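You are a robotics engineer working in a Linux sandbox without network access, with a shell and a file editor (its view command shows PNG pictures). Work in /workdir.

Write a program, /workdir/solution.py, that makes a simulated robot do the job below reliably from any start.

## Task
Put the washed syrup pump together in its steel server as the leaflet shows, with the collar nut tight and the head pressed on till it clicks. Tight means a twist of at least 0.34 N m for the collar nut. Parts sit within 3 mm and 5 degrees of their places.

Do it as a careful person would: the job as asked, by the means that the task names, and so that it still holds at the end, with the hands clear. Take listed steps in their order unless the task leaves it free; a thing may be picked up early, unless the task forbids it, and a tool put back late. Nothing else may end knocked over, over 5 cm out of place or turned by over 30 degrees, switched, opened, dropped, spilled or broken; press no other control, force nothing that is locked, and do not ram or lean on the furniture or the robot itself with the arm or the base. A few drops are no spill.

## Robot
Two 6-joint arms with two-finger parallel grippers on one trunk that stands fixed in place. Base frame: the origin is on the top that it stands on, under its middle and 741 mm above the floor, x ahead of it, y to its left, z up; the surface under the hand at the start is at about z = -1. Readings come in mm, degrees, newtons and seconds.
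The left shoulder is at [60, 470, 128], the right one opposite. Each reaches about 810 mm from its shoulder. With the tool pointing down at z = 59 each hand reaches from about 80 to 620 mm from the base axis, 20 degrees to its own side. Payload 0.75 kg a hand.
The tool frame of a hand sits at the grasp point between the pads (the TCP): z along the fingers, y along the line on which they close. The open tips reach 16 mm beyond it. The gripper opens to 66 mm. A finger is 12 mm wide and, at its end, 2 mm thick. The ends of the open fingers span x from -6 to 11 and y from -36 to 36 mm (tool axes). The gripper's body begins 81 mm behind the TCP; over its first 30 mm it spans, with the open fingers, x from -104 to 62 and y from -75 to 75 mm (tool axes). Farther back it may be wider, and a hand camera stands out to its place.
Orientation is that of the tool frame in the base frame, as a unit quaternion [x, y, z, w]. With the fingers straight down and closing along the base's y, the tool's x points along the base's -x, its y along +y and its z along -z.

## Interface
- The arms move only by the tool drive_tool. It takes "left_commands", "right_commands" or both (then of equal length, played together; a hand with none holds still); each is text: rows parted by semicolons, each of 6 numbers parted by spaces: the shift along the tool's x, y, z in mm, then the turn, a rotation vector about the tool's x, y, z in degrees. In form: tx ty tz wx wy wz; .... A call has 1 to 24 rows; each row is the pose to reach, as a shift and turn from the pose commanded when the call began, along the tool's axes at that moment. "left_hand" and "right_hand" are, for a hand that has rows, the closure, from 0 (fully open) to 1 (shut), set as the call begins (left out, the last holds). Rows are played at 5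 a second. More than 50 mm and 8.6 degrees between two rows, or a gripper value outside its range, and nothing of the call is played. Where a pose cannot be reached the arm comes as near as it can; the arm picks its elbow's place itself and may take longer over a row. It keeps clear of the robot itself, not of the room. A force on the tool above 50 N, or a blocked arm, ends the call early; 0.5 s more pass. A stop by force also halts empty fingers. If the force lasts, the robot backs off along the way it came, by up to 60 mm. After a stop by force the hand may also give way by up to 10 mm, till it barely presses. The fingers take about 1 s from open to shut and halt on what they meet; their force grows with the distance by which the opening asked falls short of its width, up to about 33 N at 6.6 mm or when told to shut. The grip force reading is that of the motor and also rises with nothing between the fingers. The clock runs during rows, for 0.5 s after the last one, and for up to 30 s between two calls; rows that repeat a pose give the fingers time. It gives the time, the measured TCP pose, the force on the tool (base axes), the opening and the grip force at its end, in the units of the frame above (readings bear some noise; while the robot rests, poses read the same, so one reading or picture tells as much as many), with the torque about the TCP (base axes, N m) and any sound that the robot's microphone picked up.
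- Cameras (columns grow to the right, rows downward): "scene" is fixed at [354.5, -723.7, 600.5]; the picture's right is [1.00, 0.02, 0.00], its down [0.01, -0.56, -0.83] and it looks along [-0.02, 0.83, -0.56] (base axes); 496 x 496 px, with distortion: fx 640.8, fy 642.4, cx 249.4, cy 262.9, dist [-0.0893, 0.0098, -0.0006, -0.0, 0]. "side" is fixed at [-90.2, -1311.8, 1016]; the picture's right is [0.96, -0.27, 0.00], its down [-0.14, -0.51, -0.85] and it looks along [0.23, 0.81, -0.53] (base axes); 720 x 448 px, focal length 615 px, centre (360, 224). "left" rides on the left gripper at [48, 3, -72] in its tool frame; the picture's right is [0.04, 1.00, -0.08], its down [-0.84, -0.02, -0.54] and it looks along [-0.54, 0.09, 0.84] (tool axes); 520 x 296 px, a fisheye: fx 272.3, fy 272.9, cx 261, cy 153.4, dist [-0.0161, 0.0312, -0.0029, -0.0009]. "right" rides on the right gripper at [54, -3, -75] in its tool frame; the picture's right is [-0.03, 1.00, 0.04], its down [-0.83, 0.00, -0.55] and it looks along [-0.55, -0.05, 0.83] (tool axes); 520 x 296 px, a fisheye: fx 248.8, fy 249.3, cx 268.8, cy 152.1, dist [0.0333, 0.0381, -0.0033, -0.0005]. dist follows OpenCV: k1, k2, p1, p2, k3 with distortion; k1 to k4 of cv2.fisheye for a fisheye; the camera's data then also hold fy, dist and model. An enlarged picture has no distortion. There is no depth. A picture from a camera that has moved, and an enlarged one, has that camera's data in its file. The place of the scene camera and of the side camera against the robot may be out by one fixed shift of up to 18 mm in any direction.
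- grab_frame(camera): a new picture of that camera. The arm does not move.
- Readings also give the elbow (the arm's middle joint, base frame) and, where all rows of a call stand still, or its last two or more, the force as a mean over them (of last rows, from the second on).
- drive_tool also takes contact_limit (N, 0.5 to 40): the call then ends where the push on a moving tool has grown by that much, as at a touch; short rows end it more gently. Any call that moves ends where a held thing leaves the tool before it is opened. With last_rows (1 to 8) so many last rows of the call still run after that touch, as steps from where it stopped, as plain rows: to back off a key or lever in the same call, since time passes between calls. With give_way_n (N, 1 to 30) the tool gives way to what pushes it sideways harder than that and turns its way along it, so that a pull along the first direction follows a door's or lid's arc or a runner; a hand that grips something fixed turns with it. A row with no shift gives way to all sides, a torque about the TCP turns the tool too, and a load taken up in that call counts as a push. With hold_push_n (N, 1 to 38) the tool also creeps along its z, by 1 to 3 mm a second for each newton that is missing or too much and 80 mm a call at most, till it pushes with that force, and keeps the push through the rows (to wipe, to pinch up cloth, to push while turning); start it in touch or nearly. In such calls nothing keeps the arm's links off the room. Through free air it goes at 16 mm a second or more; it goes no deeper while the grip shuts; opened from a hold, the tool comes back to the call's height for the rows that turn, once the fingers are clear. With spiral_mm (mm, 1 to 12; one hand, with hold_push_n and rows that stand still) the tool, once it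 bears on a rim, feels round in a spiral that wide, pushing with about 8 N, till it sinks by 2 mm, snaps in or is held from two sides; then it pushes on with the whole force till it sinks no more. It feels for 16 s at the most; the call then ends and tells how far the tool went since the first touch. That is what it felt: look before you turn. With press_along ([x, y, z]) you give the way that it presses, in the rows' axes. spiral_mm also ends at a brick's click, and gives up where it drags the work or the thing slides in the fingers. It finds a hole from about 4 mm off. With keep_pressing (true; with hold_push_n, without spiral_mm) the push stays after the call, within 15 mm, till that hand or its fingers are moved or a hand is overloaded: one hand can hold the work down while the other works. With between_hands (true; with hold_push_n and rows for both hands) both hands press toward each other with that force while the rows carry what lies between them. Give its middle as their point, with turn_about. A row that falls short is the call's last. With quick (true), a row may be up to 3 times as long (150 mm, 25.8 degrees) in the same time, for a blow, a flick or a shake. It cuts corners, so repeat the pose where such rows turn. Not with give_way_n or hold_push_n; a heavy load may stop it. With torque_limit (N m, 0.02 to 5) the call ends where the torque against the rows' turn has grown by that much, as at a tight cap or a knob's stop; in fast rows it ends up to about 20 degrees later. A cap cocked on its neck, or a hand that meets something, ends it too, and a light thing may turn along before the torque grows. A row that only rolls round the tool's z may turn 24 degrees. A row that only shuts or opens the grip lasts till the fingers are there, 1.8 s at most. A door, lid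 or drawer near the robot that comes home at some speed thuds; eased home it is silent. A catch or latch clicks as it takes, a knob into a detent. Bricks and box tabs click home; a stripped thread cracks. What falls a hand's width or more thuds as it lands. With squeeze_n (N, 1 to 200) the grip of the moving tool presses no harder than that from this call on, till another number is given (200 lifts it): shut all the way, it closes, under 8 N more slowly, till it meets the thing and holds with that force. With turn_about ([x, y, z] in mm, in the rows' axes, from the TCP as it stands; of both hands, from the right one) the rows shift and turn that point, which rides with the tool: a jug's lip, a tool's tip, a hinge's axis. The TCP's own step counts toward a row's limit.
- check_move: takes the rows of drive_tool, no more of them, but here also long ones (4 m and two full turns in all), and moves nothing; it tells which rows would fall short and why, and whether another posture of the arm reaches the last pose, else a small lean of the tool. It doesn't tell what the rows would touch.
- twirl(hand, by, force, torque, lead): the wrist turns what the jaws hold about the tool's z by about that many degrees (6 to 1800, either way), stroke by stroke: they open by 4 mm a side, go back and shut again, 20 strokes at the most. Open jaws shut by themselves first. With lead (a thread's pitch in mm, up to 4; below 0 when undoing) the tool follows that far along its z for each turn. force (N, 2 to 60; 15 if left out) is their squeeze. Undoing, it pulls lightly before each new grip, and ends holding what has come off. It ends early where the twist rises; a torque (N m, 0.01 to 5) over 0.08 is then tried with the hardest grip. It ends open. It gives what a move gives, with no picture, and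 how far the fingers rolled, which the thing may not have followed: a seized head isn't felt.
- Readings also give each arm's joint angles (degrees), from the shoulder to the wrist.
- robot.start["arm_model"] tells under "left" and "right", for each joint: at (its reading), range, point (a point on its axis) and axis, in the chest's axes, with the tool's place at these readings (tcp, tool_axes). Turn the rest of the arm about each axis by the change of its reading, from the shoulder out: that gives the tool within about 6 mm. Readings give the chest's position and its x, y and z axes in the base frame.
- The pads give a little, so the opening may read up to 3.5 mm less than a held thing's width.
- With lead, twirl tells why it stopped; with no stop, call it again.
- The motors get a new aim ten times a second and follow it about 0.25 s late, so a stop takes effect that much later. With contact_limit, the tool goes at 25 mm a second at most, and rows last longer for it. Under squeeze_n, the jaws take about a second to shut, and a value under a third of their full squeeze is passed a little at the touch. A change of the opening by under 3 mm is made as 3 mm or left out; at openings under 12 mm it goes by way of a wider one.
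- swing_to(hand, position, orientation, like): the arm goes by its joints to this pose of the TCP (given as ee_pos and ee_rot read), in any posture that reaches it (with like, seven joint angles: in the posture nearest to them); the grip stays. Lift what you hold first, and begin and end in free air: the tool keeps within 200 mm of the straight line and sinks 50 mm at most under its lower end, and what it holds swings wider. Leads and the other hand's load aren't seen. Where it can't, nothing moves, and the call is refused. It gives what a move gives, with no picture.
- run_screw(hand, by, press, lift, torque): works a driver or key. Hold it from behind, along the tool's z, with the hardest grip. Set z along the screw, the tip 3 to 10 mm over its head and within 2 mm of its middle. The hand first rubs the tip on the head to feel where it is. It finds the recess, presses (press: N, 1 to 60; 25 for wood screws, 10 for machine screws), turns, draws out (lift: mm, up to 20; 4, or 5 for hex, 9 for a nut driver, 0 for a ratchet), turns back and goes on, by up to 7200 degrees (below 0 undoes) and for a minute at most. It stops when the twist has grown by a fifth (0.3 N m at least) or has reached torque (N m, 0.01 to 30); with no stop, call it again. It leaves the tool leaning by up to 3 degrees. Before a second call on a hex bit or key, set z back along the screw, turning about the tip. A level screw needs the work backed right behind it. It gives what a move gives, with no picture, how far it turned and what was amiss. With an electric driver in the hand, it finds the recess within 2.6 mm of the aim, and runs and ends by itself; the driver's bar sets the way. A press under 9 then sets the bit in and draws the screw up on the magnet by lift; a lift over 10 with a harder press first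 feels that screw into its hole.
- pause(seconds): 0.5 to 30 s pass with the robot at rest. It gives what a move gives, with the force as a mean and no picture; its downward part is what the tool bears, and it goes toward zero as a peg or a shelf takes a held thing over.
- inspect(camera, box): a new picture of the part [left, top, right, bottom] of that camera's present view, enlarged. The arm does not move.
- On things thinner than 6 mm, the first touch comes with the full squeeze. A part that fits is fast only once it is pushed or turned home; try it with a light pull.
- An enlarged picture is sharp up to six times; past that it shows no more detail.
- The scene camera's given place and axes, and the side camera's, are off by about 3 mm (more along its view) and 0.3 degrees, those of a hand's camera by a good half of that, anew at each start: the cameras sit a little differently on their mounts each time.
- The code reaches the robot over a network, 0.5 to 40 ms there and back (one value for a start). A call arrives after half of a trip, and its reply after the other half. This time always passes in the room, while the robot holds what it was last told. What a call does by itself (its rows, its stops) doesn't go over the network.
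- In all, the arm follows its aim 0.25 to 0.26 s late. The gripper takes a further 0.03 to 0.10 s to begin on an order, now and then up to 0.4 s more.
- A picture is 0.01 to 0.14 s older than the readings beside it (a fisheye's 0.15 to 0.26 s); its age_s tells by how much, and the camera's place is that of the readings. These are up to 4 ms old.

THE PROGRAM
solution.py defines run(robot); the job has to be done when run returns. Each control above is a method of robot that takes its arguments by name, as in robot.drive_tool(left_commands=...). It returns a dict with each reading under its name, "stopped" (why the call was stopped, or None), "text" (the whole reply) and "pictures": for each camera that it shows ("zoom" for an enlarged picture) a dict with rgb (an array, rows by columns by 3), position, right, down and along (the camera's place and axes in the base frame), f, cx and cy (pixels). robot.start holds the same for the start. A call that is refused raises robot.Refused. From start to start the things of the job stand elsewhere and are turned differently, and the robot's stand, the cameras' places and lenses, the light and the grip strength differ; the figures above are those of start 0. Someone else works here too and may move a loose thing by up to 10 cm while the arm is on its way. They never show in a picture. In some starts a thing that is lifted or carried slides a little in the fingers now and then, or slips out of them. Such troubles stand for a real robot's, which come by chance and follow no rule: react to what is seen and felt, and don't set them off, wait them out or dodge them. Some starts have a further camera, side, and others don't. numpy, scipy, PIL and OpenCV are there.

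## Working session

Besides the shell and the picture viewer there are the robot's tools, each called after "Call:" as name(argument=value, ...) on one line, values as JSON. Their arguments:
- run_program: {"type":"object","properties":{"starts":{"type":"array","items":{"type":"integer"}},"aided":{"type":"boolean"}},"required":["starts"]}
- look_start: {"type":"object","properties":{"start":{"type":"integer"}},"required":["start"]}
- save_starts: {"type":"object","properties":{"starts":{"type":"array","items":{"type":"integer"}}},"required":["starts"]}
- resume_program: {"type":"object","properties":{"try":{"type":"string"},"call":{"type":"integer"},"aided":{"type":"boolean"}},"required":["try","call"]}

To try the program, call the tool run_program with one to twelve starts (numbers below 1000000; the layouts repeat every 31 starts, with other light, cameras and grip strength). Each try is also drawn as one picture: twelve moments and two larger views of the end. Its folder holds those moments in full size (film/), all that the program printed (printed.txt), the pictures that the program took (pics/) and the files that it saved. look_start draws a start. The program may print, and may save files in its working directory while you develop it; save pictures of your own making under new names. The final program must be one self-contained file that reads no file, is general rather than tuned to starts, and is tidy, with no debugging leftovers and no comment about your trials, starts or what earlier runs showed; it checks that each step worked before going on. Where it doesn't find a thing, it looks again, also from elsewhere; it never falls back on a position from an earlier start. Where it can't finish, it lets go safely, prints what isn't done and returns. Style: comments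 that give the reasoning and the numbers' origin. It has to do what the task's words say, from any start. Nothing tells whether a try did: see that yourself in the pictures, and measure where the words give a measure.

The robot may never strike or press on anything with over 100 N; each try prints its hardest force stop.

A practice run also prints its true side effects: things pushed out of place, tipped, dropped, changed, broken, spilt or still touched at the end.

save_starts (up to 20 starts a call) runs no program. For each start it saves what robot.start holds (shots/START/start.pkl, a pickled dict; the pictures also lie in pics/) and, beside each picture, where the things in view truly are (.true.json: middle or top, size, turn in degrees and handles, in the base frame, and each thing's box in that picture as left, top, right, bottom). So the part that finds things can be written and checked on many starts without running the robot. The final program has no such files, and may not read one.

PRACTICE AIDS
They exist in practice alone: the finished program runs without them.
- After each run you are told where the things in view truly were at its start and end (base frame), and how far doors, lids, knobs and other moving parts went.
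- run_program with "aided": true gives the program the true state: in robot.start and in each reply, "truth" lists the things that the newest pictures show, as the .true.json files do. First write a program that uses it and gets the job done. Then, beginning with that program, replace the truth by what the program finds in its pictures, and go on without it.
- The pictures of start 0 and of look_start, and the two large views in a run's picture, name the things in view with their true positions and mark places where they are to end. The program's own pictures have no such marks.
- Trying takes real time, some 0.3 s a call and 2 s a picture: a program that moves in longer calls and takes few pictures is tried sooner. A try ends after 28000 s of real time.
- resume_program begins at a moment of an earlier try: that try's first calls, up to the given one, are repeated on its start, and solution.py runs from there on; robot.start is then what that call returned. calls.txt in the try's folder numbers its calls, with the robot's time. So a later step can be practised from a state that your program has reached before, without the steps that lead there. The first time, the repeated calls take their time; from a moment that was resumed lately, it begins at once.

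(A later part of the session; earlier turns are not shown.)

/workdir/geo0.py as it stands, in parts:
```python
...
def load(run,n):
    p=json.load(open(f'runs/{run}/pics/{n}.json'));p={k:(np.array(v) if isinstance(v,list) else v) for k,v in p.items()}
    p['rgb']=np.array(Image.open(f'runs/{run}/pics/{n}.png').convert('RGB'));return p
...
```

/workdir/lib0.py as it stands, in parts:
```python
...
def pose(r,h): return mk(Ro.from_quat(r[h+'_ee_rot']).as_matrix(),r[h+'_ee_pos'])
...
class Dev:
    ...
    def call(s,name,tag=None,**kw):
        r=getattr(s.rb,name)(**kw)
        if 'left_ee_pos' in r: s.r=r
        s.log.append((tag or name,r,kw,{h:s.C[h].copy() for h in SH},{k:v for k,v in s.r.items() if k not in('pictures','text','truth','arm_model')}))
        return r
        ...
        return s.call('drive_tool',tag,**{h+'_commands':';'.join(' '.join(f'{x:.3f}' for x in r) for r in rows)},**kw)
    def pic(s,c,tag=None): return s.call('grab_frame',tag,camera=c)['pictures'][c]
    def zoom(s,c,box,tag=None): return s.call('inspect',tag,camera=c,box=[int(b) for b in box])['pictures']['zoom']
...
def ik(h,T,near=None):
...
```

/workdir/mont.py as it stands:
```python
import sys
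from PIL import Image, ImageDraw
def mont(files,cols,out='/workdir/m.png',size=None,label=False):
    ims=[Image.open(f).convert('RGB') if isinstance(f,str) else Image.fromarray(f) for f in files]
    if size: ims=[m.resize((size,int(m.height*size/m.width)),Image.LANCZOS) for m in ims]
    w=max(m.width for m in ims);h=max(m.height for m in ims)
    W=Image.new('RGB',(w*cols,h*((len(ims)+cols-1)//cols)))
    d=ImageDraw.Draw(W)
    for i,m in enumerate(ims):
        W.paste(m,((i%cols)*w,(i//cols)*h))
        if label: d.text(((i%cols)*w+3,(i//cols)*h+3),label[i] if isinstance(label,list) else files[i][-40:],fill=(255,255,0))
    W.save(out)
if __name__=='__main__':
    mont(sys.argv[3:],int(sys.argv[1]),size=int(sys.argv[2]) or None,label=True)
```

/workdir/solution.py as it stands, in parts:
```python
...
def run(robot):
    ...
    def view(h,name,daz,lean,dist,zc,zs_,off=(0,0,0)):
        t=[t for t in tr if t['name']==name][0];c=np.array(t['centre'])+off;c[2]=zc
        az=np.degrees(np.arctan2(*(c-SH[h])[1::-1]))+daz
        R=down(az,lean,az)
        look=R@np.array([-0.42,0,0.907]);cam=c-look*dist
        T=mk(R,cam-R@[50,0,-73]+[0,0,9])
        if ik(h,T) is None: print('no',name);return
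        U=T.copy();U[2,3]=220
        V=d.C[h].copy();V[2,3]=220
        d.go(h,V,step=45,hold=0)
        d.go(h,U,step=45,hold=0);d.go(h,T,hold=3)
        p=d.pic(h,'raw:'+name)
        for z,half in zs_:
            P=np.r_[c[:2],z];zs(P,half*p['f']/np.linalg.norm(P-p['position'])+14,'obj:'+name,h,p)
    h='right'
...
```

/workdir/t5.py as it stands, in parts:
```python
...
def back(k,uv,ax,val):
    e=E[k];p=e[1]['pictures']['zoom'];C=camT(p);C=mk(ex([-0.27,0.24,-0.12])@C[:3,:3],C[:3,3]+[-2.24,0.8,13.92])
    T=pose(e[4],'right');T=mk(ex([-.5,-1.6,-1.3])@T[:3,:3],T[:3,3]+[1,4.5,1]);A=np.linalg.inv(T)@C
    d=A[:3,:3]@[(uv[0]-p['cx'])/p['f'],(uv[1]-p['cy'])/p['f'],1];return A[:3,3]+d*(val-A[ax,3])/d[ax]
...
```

View /workdir/m.png

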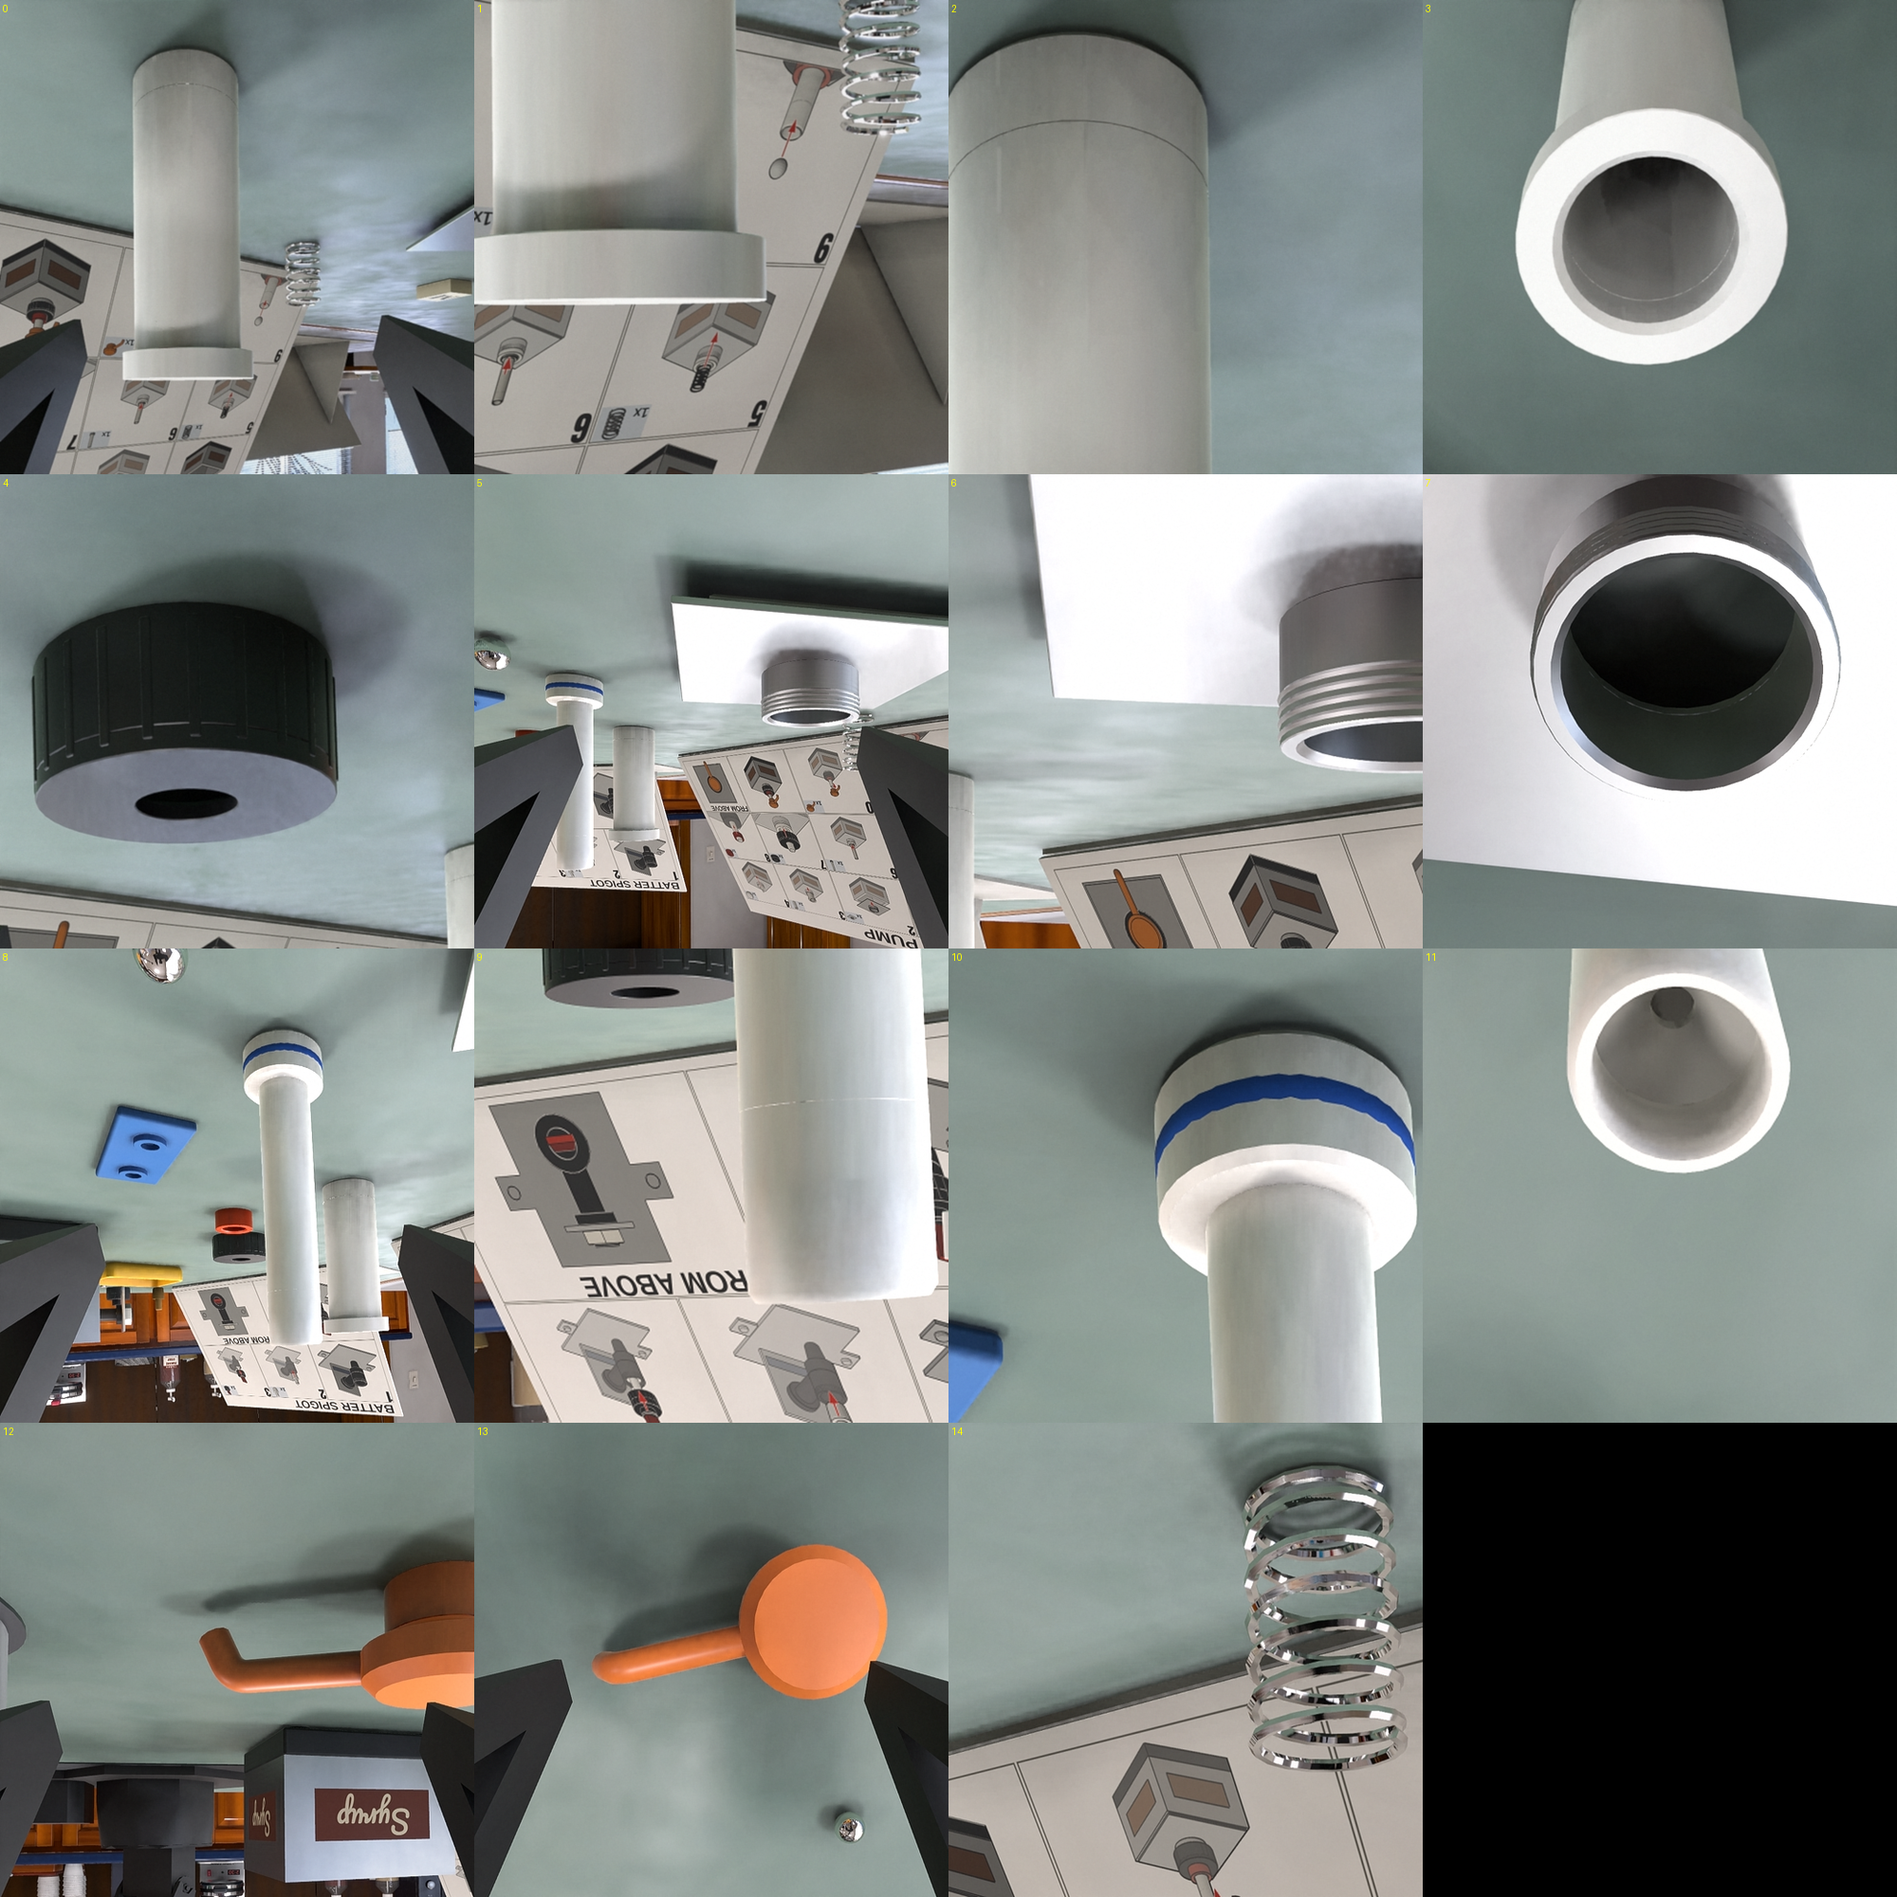

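```bash
cd /workdir; python3 - <<'E'
from lib0 import *
import json,glob
np.set_printoptions(precision=2,suppress=True,linewidth=200)
for i in range(20):
    th={}
    for f in glob.glob(f'/workdir/shots/{i}/pics/*.true.json'):
        for t in json.load(open(f))['things']: th[t['name']]=t['size']
    if th and i%2: print(i,[int(x) for x in (th['syrup server'][0],th['syrup server'][2],th['server lid'][0],th['pump cylinder'][2],th['pump plunger'][2],th['pump head'][1],th['collar nut'][0],th['pump spring'][2],*th['ball rest'])],th.get('leaflet'))
for st in (0,10,3):
  L=pickle.load(open(f'runs/006_start{st}/log.pkl','rb'))
  for h in('right','left'):
    D=[];prev=None
    for e in L[1:]:
        if e[0] in('m','drive_tool','swing_to'):
            qc=ik(h,e[3][h]);q=ik(h,pose(e[4],h))
            if prev is not None and e[0]=='m' and np.abs(q-prev).max()>1: D.append(np.r_[qc-q,q-prev,q])
            prev=q
    D=np.array(D);q=D[:,12:];s=lambda a:np.sin(np.radians(a))
    print(st,h)
    for j in range(6):
        m=np.abs(D[:,6+j])>1;sg=np.sign(D[m,6+j])
        g2=s(q[m,1]+q[m,2]);g1=s(q[m,1]+11.3)
        A={1:np.c_[sg,g2,g1,sg*g1,sg*0+1],2:np.c_[sg,g2,sg*0+1]}.get(j,np.c_[sg,sg*0+1])
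        x=np.linalg.lstsq(A,D[m,j],rcond=None)[0];print('   ',j,x,round(np.std(A@x-D[m,j]),2),end='')
    print()
E
```

```text
1 [120, 96, 114, 98, 100, 92, 54, 42, 71, 30, 8] [455.0, 209.0, 287.0]
3 [123, 99, 117, 101, 103, 95, 56, 44, 71, 30, 8] None
5 [119, 96, 113, 98, 100, 92, 54, 42, 72, 30, 8] None
7 [122, 98, 116, 100, 102, 94, 55, 43, 71, 30, 8] NoneTraceback (most recent call last):
  File "<stdin>", line 8, in <module>
KeyError: 'ball rest'
```

```bash
cd /workdir; ls; python3 - <<'E'
from lib0 import *
import json,glob
np.set_printoptions(precision=2,suppress=True,linewidth=200)
for i in range(20):
    th={}
    for f in glob.glob(f'/workdir/shots/{i}/pics/*.true.json'):
        for t in json.load(open(f))['things']: th[t['name']]=t['size']
    if th and i%2==0: print(i,[int(x) for x in (th['syrup server'][0],th['syrup server'][2],th['server lid'][0],th['pump cylinder'][2],th['pump plunger'][2],th['pump head'][1],th['collar nut'][0],th['pump spring'][2])],th.get('ball rest'),th.get('leaflet'))
for st in (0,10,3):
  L=pickle.load(open(f'runs/006_start{st}/log.pkl','rb'))
  for h in('right','left'):
    D=[];prev=None
    for e in L[1:]:
        if e[0] in('m','drive_tool','swing_to'):
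            qc=ik(h,e[3][h]);q=ik(h,pose(e[4],h))
            if prev is not None and e[0]=='m' and np.abs(q-prev).max()>1: D.append(np.r_[qc-q,q-prev,q])
            prev=q
    D=np.array(D);q=D[:,12:];s=lambda a:np.sin(np.radians(a))
    print(st,h,end='')
    for j in range(6):
        m=np.abs(D[:,6+j])>1;sg=np.sign(D[m,6+j])
        g2=s(q[m,1]+q[m,2]);g1=s(q[m,1]+11.3)
        A={1:np.c_[sg,g1,sg*g1,sg*0+1],2:np.c_[sg,g2,sg*0+1]}.get(j,np.c_[sg,sg*0+1])
        x=np.linalg.lstsq(A,D[m,j],rcond=None)[0];print(' |',j,x,round(np.std(A@x-D[m,j]),2),end='')
    print()
E
```

```text
__pycache__
geo.pkl
geo0.py
lib0.py
m.png
m0.png
m10.png
m2.png
m3.png
mont.py
pics
poses.pkl
runs
shots
solution.py
start0
t1.py
t2.py
t3.py
t4.py
t5.py
0 [121, 98, 115, 100, 102, 93, 55, 43] [79.0, 33.0, 8.0] [391.0, 179.0, 247.0]
2 [115, 93, 110, 95, 97, 89, 52, 41] [72.0, 30.0, 7.0] None
4 [118, 95, 112, 97, 99, 90, 53, 42] None [452.0, 207.0, 286.0]
6 [120, 97, 114, 99, 101, 92, 54, 43] [76.0, 32.0, 8.0] [423.0, 194.0, 267.0]
8 [117, 94, 111, 96, 98, 90, 53, 41] [81.0, 34.0, 8.0] None
10 [121, 98, 116, 100, 102, 93, 55, 43] [81.0, 34.0, 8.0] None
12 [122, 98, 116, 100, 102, 93, 55, 43] [76.0, 32.0, 8.0] None
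16 [119, 96, 113, 98, 100, 92, 54, 42] [72.0, 30.0, 8.0] [388.0, 178.0, 245.0]
18 [118, 95, 113, 97, 99, 91, 53, 42] [78.0, 33.0, 8.0] None
0 right | 0 [0.08 0.06] 0.17 | 1 [ 0.74 -0.8   0.44 -0.7 ] 0.31 | 2 [ 0.42 -0.93  0.41] 0.49 | 3 [ 0.17 -0.01] 0.19 | 4 [0.18 0.07] 0.39 | 5 [0.28 0.04] 0.16
0 left | 0 [0.07 0.04] 0.18 | 1 [ 0.89 -1.33  0.37 -0.81] 0.36 | 2 [  0.34  12.72 -13.03] 0.37 | 3 [ 0.11 -0.04] 0.17 | 4 [ 0.17 -0.08] 0.29 | 5 [0.2  0.09] 0.22
10 right | 0 [0.12 0.01] 0.19 | 1 [ 0.71 -0.73  0.35 -0.71] 0.36 | 2 [  0.35  22.32 -22.54] 0.34 | 3 [ 0.14 -0.02] 0.15 | 4 [ 0.15 -0.04] 0.3 | 5 [ 0.22 -0.03] 0.17
10 left | 0 [ 0.13 -0.08] 0.13 | 1 [ 0.99 -1.02  0.36 -0.76] 0.24 | 2 [ 0.56  3.87 -4.21] 0.39 | 3 [0.04 0.06] 0.2 | 4 [0.12 0.08] 0.31 | 5 [ 0.2  -0.02] 0.14
3 right | 0 [-0.91 -1.02] 5.53 | 1 [  8.76 -23.27 -21.47   7.4 ] 13.06 | 2 [   -2.37 -1117.8   1107.29] 6.99 | 3 [ 0.29 -0.68] 1.61 | 4 [-2.7  -8.53] 21.2 | 5 [ 8.62 27.98] 76.22
3 left | 0 [ 0.05 -0.02] 0.11 | 1 [ 0.75 -1.14  0.65 -0.74] 0.23 | 2 [ 0.27  6.41 -6.83] 0.39 | 3 [ 0.09 -0.04] 0.13 | 4 [ 0.27 -0.05] 0.23 | 5 [ 0.17 -0.08] 0.19
```

```bash
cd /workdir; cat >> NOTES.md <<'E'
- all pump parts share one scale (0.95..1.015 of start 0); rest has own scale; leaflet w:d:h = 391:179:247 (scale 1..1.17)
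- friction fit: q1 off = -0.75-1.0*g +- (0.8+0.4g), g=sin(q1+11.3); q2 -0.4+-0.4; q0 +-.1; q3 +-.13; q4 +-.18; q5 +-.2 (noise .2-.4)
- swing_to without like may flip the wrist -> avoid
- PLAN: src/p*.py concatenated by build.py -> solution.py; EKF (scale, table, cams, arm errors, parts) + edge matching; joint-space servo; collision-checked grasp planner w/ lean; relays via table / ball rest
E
mkdir -p src; cat > src/p1_base.py <<'E'
"""Assemble the syrup pump in its server, in the leaflet's order.

The arms read their pose some millimetres and degrees wrong, while the parts fit with under a
millimetre of play. So one Kalman filter holds the parts' places together with the errors of
arms and cameras, and every picture corrects it by laying the parts' known outlines on the
picture's edges. Moves are planned against that map and servoed joint by joint.

Units are mm, degrees and newtons. A pose is a 4 x 4 matrix in the base frame.
"""
import itertools

import cv2
import numpy as np
from scipy.ndimage import map_coordinates
from scipy.spatial import ConvexHull
from scipy.spatial.transform import Rotation

HANDS = ("left", "right")
UP = np.array([0.0, 0.0, 1.0])
norm = np.linalg.norm


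class Trouble(Exception):
    """A step did not work out. The caller looks again and retries, or gives up."""


# ---------------------------------------------------------------------------------------------
# Geometry
# ---------------------------------------------------------------------------------------------

def rot_y(angle):
    c, s = np.cos(np.radians(angle)), np.sin(np.radians(angle))
    return np.array([[c, 0, s], [0, 1, 0], [-s, 0, c]])


def rot_z(angle):
    c, s = np.cos(np.radians(angle)), np.sin(np.radians(angle))
    return np.array([[c, -s, 0], [s, c, 0], [0, 0, 1]])


def turn(vector):
    """Rotation matrix of a rotation vector."""
    return cv2.Rodrigues(np.radians(np.asarray(vector, float)))[0]


def turn_of(matrix):
    """Rotation vector of a rotation matrix."""
    return np.degrees(Rotation.from_matrix(matrix[:3, :3]).as_rotvec())


def frame(rotation=np.eye(3), position=(0, 0, 0)):
    pose = np.eye(4)
    pose[:3, :3], pose[:3, 3] = rotation, position
    return pose


def inverse(pose):
    return frame(pose[:3, :3].T, -pose[:3, :3].T @ pose[:3, 3])


def apply(pose, points):
    return np.asarray(points, float) @ pose[:3, :3].T + pose[:3, 3]


def shifted(pose, shift):
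    return frame(pose[:3, :3], pose[:3, 3] + shift)


def nudged(pose, step):
    """The pose shifted by step[:3] and turned about its own origin by step[3:6]."""
    return frame(turn(step[3:6]) @ pose[:3, :3], pose[:3, 3] + step[:3])


def step_between(start, end):
    """The step for which nudged(start, step) is end."""
    return np.r_[end[:3, 3] - start[:3, 3], turn_of(end[:3, :3] @ start[:3, :3].T)]


def unit(vectors):
    return vectors / (norm(vectors, axis=-1, keepdims=True) + 1e-12)


def heading(vector):
    return np.degrees(np.arctan2(vector[1], vector[0]))


def wrap(angle, period=360):
    return (angle + period / 2) % period - period / 2


def tilt_of(pose):
    return np.degrees(np.arccos(np.clip(pose[2, 2], -1, 1)))


def circle(radius, z=0.0, count=24):
    angle = np.arange(count) * 2 * np.pi / count
    return np.c_[radius * np.cos(angle), radius * np.sin(angle), np.full(count, z)]


def pointing_down(yaw, lean=0.0):
    """Tool axes with a level closing line. The camera looks toward the heading yaw, and the
    fingers swing that way by lean."""
    return rot_z(yaw) @ rot_y(180 - lean)


# ---------------------------------------------------------------------------------------------
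# Arm kinematics (lengths and ranges as in robot.start["arm_model"])
# ---------------------------------------------------------------------------------------------

SHOULDER = {"left": np.array([60.0, 470.0, 128.0]), "right": np.array([60.0, -470.0, 128.0])}
UPPER_ARM, FOREARM, WRIST_TO_TCP = np.array([60.0, 0.0, 300.0]), 300.0, 199.8
UPPER_ARM_SKEW = np.degrees(np.arctan2(UPPER_ARM[0], UPPER_ARM[2]))
# The ranges, less room for the friction lead. The elbow also keeps off its stretched pose
# (11 degrees) and the wrist off its straight one, where small shifts need large turns.
JOINT_LOW = np.array([-170, -98, 24, -120, 15, -170])
JOINT_HIGH = np.array([170, 65, 165, 120, 121, 170])


def arm_points(hand, q):
    """Elbow, wrist and tool pose at the joint angles q, counted as for the right arm."""
    axes = rot_z(q[0]) @ rot_y(q[1])
    elbow = SHOULDER[hand] + axes @ UPPER_ARM
    axes = axes @ rot_y(q[2])
    wrist = elbow + FOREARM * axes[:, 2]
    axes = axes @ rot_z(q[3]) @ rot_y(q[4]) @ rot_z(q[5])
    return elbow, wrist, frame(axes, wrist + WRIST_TO_TCP * axes[:, 2])


def forward(hand, q):
    return arm_points(hand, q)[2]


def joints_for(hand, pose):
    """Joint angles with the elbow up and the wrist bent down; beyond reach, the stretched arm."""
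    wrist = pose[:3, 3] - WRIST_TO_TCP * pose[:3, 2] - SHOULDER[hand]
    upper = norm(UPPER_ARM)
    cosine = np.clip((wrist @ wrist - upper ** 2 - FOREARM ** 2) / (2 * upper * FOREARM), -1, 1)
    bend = np.arccos(cosine)
    slope = np.arctan2(norm(wrist[:2]), wrist[2]) - np.arctan2(FOREARM * np.sin(bend),
                                                               upper + FOREARM * cosine)
    waist = heading(wrist)
    shoulder, elbow = np.degrees(slope) - UPPER_ARM_SKEW, np.degrees(bend) + UPPER_ARM_SKEW
    rest = (rot_z(waist) @ rot_y(shoulder + elbow)).T @ pose[:3, :3]
    return np.array([waist, shoulder, elbow, heading(rest[:, 2]), tilt_of(rest),
                     heading((-rest[2, 0], rest[2, 1]))])


def in_range(q, spare=0.0):
    return bool(np.all(q > JOINT_LOW + spare) and np.all(q < JOINT_HIGH - spare))


def read_pose(reply, hand):
    return frame(Rotation.from_quat(reply[hand + "_ee_rot"]).as_matrix(), reply[hand + "_ee_pos"])


# ---------------------------------------------------------------------------------------------
# Pictures
# ---------------------------------------------------------------------------------------------

class Picture:
    """One picture with its lens, and its edges sorted by direction."""

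    DIRECTIONS = 8

    def __init__(self, camera, data):
        self.camera, self.data, self.rgb = camera, data, np.asarray(data["rgb"])
        axes = np.array([data["right"], data["down"], data["along"]]).T
        self.given = frame(Rotation.from_matrix(axes).as_matrix(), data["position"])
        self.size = np.array(self.rgb.shape[1::-1])
        # Lifting the dark tones gives the black nut's edges as much weight as the white parts'.
        self.smooth = cv2.GaussianBlur(255 * (self.rgb.astype(np.float32) / 255) ** 0.75, (0, 0), 0.8)
        self._edges = self._distances = None

    def project(self, points):
        """Pixels of points in the camera's frame; those behind it land far outside."""
        x, y, z = np.moveaxis(points, -1, 0)
        data = self.data
        if data.get("model") == "fisheye":
            radius = np.hypot(x, y) + 1e-9
            angle = np.arctan2(radius, z)
            gain = angle * np.polyval([*data["dist"][::-1], 1], np.minimum(angle, 1.4) ** 2) / radius
            a, b = x * gain, y * gain
        else:
            a, b = x / np.maximum(z, 1), y / np.maximum(z, 1)
            if data.get("dist") is not None:
                k1, k2, p1, p2, k3 = data["dist"]
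                r2 = np.minimum(a * a + b * b, 1)
                gain = 1 + r2 * (k1 + r2 * (k2 + r2 * k3))
                a, b = (a * gain + 2 * p1 * a * b + p2 * (r2 + 2 * a * a),
                        b * gain + p1 * (r2 + 2 * b * b) + 2 * p2 * a * b)
        pixels = np.stack([data["f"] * a + data["cx"], data.get("fy", data["f"]) * b + data["cy"]], -1)
        return np.where(z[..., None] > 1, pixels, -1e4)

    def holds(self, pixels, border=3):
        return np.all((pixels >= border) & (pixels <= self.size - 1 - border), axis=-1)

    def lookup(self, layer, pixels):
        """Values of a picture-sized array at the nearest pixels."""
        at = np.clip(np.rint(pixels), 0, self.size - 1).astype(np.int32)
        return layer[at[..., 1], at[..., 0]]

    def normals(self, points, tangents):
        along = self.project(points + 0.05 * tangents) - self.project(points)
        return unit(along[:, ::-1] * (1, -1))

    @property
    def edges(self):
        """Canny edges of the strongest colour channel: mask, direction, least slope that counts."""
        if self._edges is None:
            dx, dy = (cv2.Sobel(self.smooth, cv2.CV_32F, *order) for order in ((1, 0), (0, 1)))
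            channel = np.argmax(dx * dx + dy * dy, axis=2)[..., None]
            dx, dy = (np.take_along_axis(d, channel, 2)[..., 0] for d in (dx, dy))
            # Most of a picture is plain, so a low percentile of the slope measures its grain.
            least = max(14.0, 2.6 * np.percentile(np.hypot(dx, dy), 25))
            mask = cv2.Canny(dx.astype(np.int16), dy.astype(np.int16), least, 2 * least, L2gradient=True)
            self._edges = mask > 0, np.degrees(np.arctan2(dy, dx)), least / 8   # Sobel's gain is 8
        return self._edges

    def edge_distance(self, pixels, normals):
        """Distance from each pixel to the nearest edge that runs about the same way."""
        sector = 180 / self.DIRECTIONS
        if self._distances is None:
            mask, direction, _ = self.edges
            self._distances = np.stack([
                cv2.distanceTransform(np.uint8(~(mask & (abs(wrap(direction - k * sector, 180)) < sector))),
                                      cv2.DIST_L2, 3) for k in range(self.DIRECTIONS)], -1)
        layer = np.rint(heading(normals.T) / sector).astype(int) % self.DIRECTIONS
        at = np.clip(np.rint(pixels), 0, self.size - 1).astype(np.int32)
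        return self._distances[at[..., 1], at[..., 0], layer]

    def nearest_edge(self, pixels, normals, reach):
        """Offset along each normal to the likeliest edge within reach, and whether there is one."""
        offsets = np.arange(-reach - 1.5, reach + 1.51, 0.5)
        line = (pixels[:, None] + offsets[:, None] * normals[:, None]).astype(np.float32)
        side = (normals[:, None, ::-1] * (1, -1)).astype(np.float32)

        def colours(at):
            return cv2.remap(self.smooth, at, None, cv2.INTER_LINEAR, borderMode=cv2.BORDER_REPLICATE)

        before, on, after = colours(line - side), colours(line), colours(line + side)
        mean = (before + on + after) / 3
        slope = abs(mean[:, 4:] - mean[:, :-4]).max(axis=2) / 2
        askew = abs(after - before)[:, 2:-2].max(axis=2) / 2
        offsets, middle = offsets[3:-3], slope[:, 1:-1]
        peak = ((middle > slope[:, :-2]) & (middle >= slope[:, 2:]) & (middle > self.edges[2])
                & (askew[:, 1:-1] < 0.6 * middle))
        merit = peak * middle ** 0.4 * np.exp(-(offsets / reach) ** 2)
        row, best = np.arange(len(pixels)), merit.argmax(axis=1)
        a, b, c = (slope[row, best + k] for k in range(3))
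        fraction = np.clip(0.5 * (a - c) / np.minimum(a - 2 * b + c, -1e-6), -1, 1)
        return offsets[best] + 0.5 * fraction, merit[row, best] > 0
E
cat > src/p2_shapes.py <<'E'


# ---------------------------------------------------------------------------------------------
# Shapes. Sizes were measured in enlarged pictures; the whole pump shares one scale factor,
# which the filter finds anew. A part's origin is the middle of its foot, z its axis.
# ---------------------------------------------------------------------------------------------

class Shape:
    """What a part looks like and what room it takes.

    rings (radius, z), squares (half width, z) and lines (polylines) are its sharp edges.
    rods (start, end, radius) are round walls, whose outline depends on the eye.
    tubes (inner radius, outer radius, bottom, top) and boxes (the same in half widths) are solid.
    """

    SPACING = 2.5   # between edge samples
    SKIN = 0.3      # solids shrink by this, so that they do not hide their own edges

    def __init__(self, rings=(), squares=(), lines=(), rods=(), tubes=(), boxes=(), period=0):
        self.rods = [(np.array(a, float), np.array(b, float), r) for a, b, r in rods]
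        self.tubes, self.boxes = tubes, boxes
        self.period = period   # the turn about z that leaves its looks unchanged; 0: any
        self.height = max(solid[3] for solid in (*tubes, *boxes))
        self.radius = max([t[1] for t in tubes] + [b[1] * 2 ** 0.5 for b in boxes])
        self.curves = []
        for radius, z in rings:
            points = circle(radius, z, max(28, int(2 * np.pi * radius / self.SPACING)))
            self.curves.append((points, unit(np.cross(UP, points))))
        sides = [[rot_z(a) @ (w, -w, z), rot_z(a) @ (w, w, z)]
                 for w, z in squares for a in range(0, 360, 90)]
        for line in (*sides, *lines):
            pieces = [self.along(a, b) for a, b in itertools.pairwise(np.array(line, float))]
            self.curves.append(tuple(np.vstack(column) for column in zip(*pieces)))
        self.skin = self.outer_points()

    def along(self, start, end):
        count = int(np.clip(norm(end - start) / self.SPACING, 1, 22))
        points = start + (np.arange(count)[:, None] + 0.5) / count * (end - start)
        return points, np.tile(unit(end - start), (count, 1))

    def outer_points(self):
        points = [circle(r, z, 16) for _, r, low, high in self.tubes
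                  for z in np.linspace(low, high, int((high - low) / 12) + 2)]
        for _, w, low, high in self.boxes:
            for z, angle in itertools.product((low, high), range(0, 360, 90)):
                points.append(np.linspace((w, -w, z), (w, w, z), 9) @ rot_z(angle).T)
        points += [np.linspace(a, b, 6) + (0, 0, dz) for a, b, r in self.slanted_rods() for dz in (-r, r)]
        return np.vstack(points)

    def slanted_rods(self):
        return [rod for rod in self.rods if norm((rod[1] - rod[0])[:2]) > 0]

    def outlines(self, eye):
        for start, end, radius in self.rods:
            axis = unit(end - start)
            toward = eye - start - axis * (axis @ (eye - start))
            cosine = radius / max(norm(toward), 1e-6)
            if cosine < 0.9:
                for side in (1, -1):
                    out = cosine * unit(toward) + side * np.sqrt(1 - cosine ** 2) * np.cross(axis, unit(toward))
                    yield self.along(start + radius * out, end + radius * out)

    def edges(self, eye):
        """Points, tangents and curve numbers of the edges that an eye (in its frame) can see."""
        curves = [*self.curves, *self.outlines(eye)]
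        points, tangents = (np.vstack(column) for column in zip(*curves))
        numbers = np.concatenate([np.full(len(c[0]), k) for k, c in enumerate(curves)])
        seen = ~self.hides(eye, points, self.SKIN)
        return points[seen], tangents[seen], numbers[seen]

    def hides(self, eye, points, shrink):
        """Whether the line from each point to the eye passes through the solids."""
        ray = eye - points
        ray[abs(ray) < 1e-6] = 1e-6
        hidden = np.zeros(len(points), bool)
        for square, solids in ((False, self.tubes), (True, self.boxes)):
            for inner, outer, low, high in solids:
                ends = (np.array([[low + shrink], [high - shrink]]) - points[:, 2]) / ray[:, 2]
                enter, leave = np.clip(ends.min(0), 0, 1), np.clip(ends.max(0), 0, 1)
                farthest = np.maximum(*(norm((points + t[:, None] * ray)[:, :2], np.inf if square else 2, 1)
                                        for t in (enter, leave)))
                if square:
                    walls = ((outer - shrink) * np.array([[[-1]], [[1]]]) - points[:, :2]) / ray[:, :2]
                    crosses = np.maximum(enter, walls.min(0).max(1)) < np.minimum(leave, walls.max(0).min(1))
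                else:
                    nearest = np.clip(-(points * ray)[:, :2].sum(1) / (ray[:, :2] ** 2).sum(1), enter, leave)
                    crosses = norm((points + nearest[:, None] * ray)[:, :2], axis=1) < outer - shrink
                hidden |= (enter < leave) & crosses & (farthest > inner + shrink)
        return hidden

    def distance(self, points):
        """Distance from points to the part, with its bores taken as filled."""
        gaps = []
        for order, solids in ((2, self.tubes), (np.inf, self.boxes)):
            radial = norm(points[:, :2], order, 1)
            for _, outer, low, high in solids:
                side, end = radial - outer, np.maximum(low - points[:, 2], points[:, 2] - high)
                gaps.append(np.where((side > 0) & (end > 0), np.hypot(side, end), np.maximum(side, end)))
        for start, end, radius in self.slanted_rods():
            share = np.clip((points - start) @ (end - start) / norm(end - start) ** 2, 0, 1)
            gaps.append(norm(points - start - share[:, None] * (end - start), axis=1) - radius)
        return np.min(gaps, axis=0)


class Ball(Shape):
    """A mirror ball. Its rim reflects the table and is faint; the horizon in it is plain to see."""

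    def __init__(self, radius):
        super().__init__(tubes=[(0, radius, 0, 2 * radius)])

    def edges(self, eye):
        middle = self.radius * UP
        view = unit(eye - middle)
        across = unit(np.cross(view, (0.31, 0.95, 0.02)))
        ring = circle(1, 0, 32)
        sine = self.radius / norm(eye - middle)
        rim = sine * view + np.sqrt(1 - sine ** 2) * (ring[:, :1] * across + ring[:, 1:2] * np.cross(view, across))
        horizon = unit(view + ring)
        tangents = [unit(np.roll(n, -1, 0) - np.roll(n, 1, 0)) for n in (rim, horizon)]
        return middle + self.radius * np.vstack([rim, horizon]), np.vstack(tangents), np.repeat([0, 1], 32)


class Coil(Shape):
    """A right-handed spring. Its edges are the two sides of its wire."""

    def __init__(self, radius, wire, height, turns):
        super().__init__(tubes=[(radius - wire, radius + wire, 0, height)], period=360)
        share = np.linspace(0, 1, int(22 * turns))
        angle = 2 * np.pi * turns * share
        self.wire = wire
        self.path = np.c_[radius * np.cos(angle), radius * np.sin(angle), wire + (height - 2 * wire) * share]

    def edges(self, eye):
        tangents = unit(np.gradient(self.path, axis=0))
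        side = self.wire * unit(np.cross(tangents, eye - self.path))
        quarters = np.arange(2 * len(side)) * 4 // (2 * len(side))
        return np.vstack([self.path + side, self.path - side]), np.vstack([tangents] * 2), quarters

    def hides(self, eye, points, shrink):
        return super().hides(eye, points, shrink)


def wall(radius, low, high):
    return (0, 0, low), (0, 0, high), radius


SHAPES = {
    "server": Shape(
        squares=[(60.7, 98.0), (48.5, 98.0), (47.0, 96.5)],
        lines=[[(x, y, 20), (x, y, 98)] for x in (-60.7, 60.7) for y in (-60.7, 60.7)],
        boxes=[(47.0, 60.7, 0, 96.5), (48.5, 60.7, 90, 98.0)], period=90),
    "lid": Shape(
        squares=[(57.6, 7.6)], rings=[(20.9, 29.7), (19.3, 29.7), (17.9, 28.2), (21.5, 7.6)],
        rods=[wall(21.6, 8, 28)], tubes=[(17.9, 21.5, 0, 28.2), (19.3, 20.9, 20, 29.7)],
        boxes=[(15, 57.6, 5.6, 7.6), (15, 46.3, 0, 7)], period=90),
    "cylinder": Shape(
        rings=[(21.5, 99.6), (15.1, 99.6), (13.6, 98.1), (21.5, 91.2), (17.6, 0.3)],
        rods=[wall(17.6, 1, 90), wall(21.5, 91.2, 99.6)],
        tubes=[(13.6, 17.6, 0, 95), (13.6, 21.5, 91.2, 98.1), (15.1, 21.5, 95, 99.6)]),
    "ball": Ball(6.35),
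    "spring": Coil(11.2, 0.85, 43.0, 7.0),
    "plunger": Shape(
        rings=[(8.3, 101.7), (6.9, 101.7), (13.3, 11.5), (13.3, 0.5), (13.3, 4.8), (13.3, 7.4)],
        rods=[wall(8.8, 13, 100.5), wall(13.3, 1, 11.5)],
        tubes=[(6.9, 8.8, 10, 101.0), (6.9, 8.3, 90, 101.7), (0, 13.3, 0, 12)]),
    "nut": Shape(
        rings=[(27.3, 22.3), (9.5, 22.3), (27.3, 0)], rods=[wall(27.4, 0, 22.3)],
        tubes=[(9.5, 27.3, 0, 22.3)]),
    "ring": Shape(
        rings=[(14.5, 13.6), (10.3, 13.6), (9.2, 12.6), (14.6, 0.2)], rods=[wall(14.6, 0, 13.6)],
        tubes=[(9.2, 14.6, 0, 12.6), (10.3, 14.5, 9, 13.6)]),
    # The spout points along the head's x.
    "head": Shape(
        rings=[(18.6, 29.3), (22.5, 25.3), (22.5, 17.4), (15.7, 0)],
        rods=[wall(22.5, 17.4, 25.3), wall(15.7, 0, 14), ((23, 0, 19.5), (56, 0, 19.5), 4.6),
              ((61, 0, 16), (66, 0, 7), 4.4)],
        tubes=[(0, 15.7, 0, 18), (0, 22.5, 17.4, 25.3), (0, 18.6, 20, 29.3)], period=360),
}

# The gripper in tool axes, measured in pictures from the side. A finger is a wedge; each row
# is one cut through it: z, x from and to, and y from and to beyond half the opening.
FINGER = np.array([(16.5, -2.0, 8.5, 0.0, 2.0), (-31, -17.0, 21.0, 5.5, 21.0),
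                   (-47, -24.0, 30.0, 8.0, 26.0), (-70, -24.0, 30.0, 8.0, 27.0)])
PAD_X = 3.0        # the middle of the fingertips
TIP_Z = FINGER[0, 0]
FULL_OPENING = 66.0
# Rail, hand camera, the bracket opposite to it and the wrist, by their opposite corners.
GRIPPER_BLOCKS = [((-18, -74, -96), (22, 74, -70)), ((20, -13, -95), (67, 13, -66)),
                  ((-112, -26, -142), (-30, 26, -96)), ((-36, -30, -200), (22, 30, -96))]


def finger_corners(opening, side):
    """Corners of each cut through one finger, in order round the cut."""
    return np.array([[(x, side * (opening / 2 + y), z) for x, y in ((x0, y0), (x1, y0), (x1, y1), (x0, y1))]
                     for z, x0, x1, y0, y1 in FINGER])


def fingers_hide(eye, points, opening, margin=0.8):
    """Whether the line from each point to the eye (in tool axes) passes through a finger."""
    hidden = np.zeros(len(points), bool)
    for side in (1, -1):
        for low, high in itertools.pairwise(finger_corners(opening, side)):
            planes = ConvexHull(np.vstack([low, high]), qhull_options="QJ").equations
            outside = points @ planes[:, :3].T + planes[:, 3] - margin
            rate = (eye - points) @ planes[:, :3].T
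            crossing = -outside / np.where(abs(rate) < 1e-9, 1e-9, rate)
            enter = np.where(rate < 0, crossing, 0).max(axis=1)
            leave = np.where(rate >= 0, crossing, 1).min(axis=1)
            hidden |= np.maximum(enter, 0) < np.minimum(leave, 1)
    return hidden


def finger_edges(opening):
    """The edges of the fingertips that the hand's own camera sees, like Shape.edges."""
    curves = []
    for side in (1, -1):
        tip, knee = finger_corners(opening, side)[:2]
        for a, b in [(tip[k], tip[k] + 0.6 * (knee[k] - tip[k])) for k in range(3)] + [(tip[0], tip[1])]:
            curves.append((np.linspace(a, b, 18)[1:-1], np.tile(unit(b - a), (16, 1))))
    return *(np.vstack(column) for column in zip(*curves)), np.repeat(np.arange(len(curves)), 16)
E
cat > src/p3_filter.py <<'E'


# ---------------------------------------------------------------------------------------------
# The filter: where everything is, and how wrong the arms and cameras read
# ---------------------------------------------------------------------------------------------

PARTS = ("server", "lid", "cylinder", "inlet ball", "spring", "plunger", "nut", "ring",
         "outlet ball", "head")   # in the leaflet's order


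def shape_of(name):
    return SHAPES[name.split()[-1]]


class Fit:
    """How well a part's outline lay on a picture: the share of its samples that met an edge."""

    def __init__(self, share=0.0, samples=0, surprise=0.0, state=None, spread=None):
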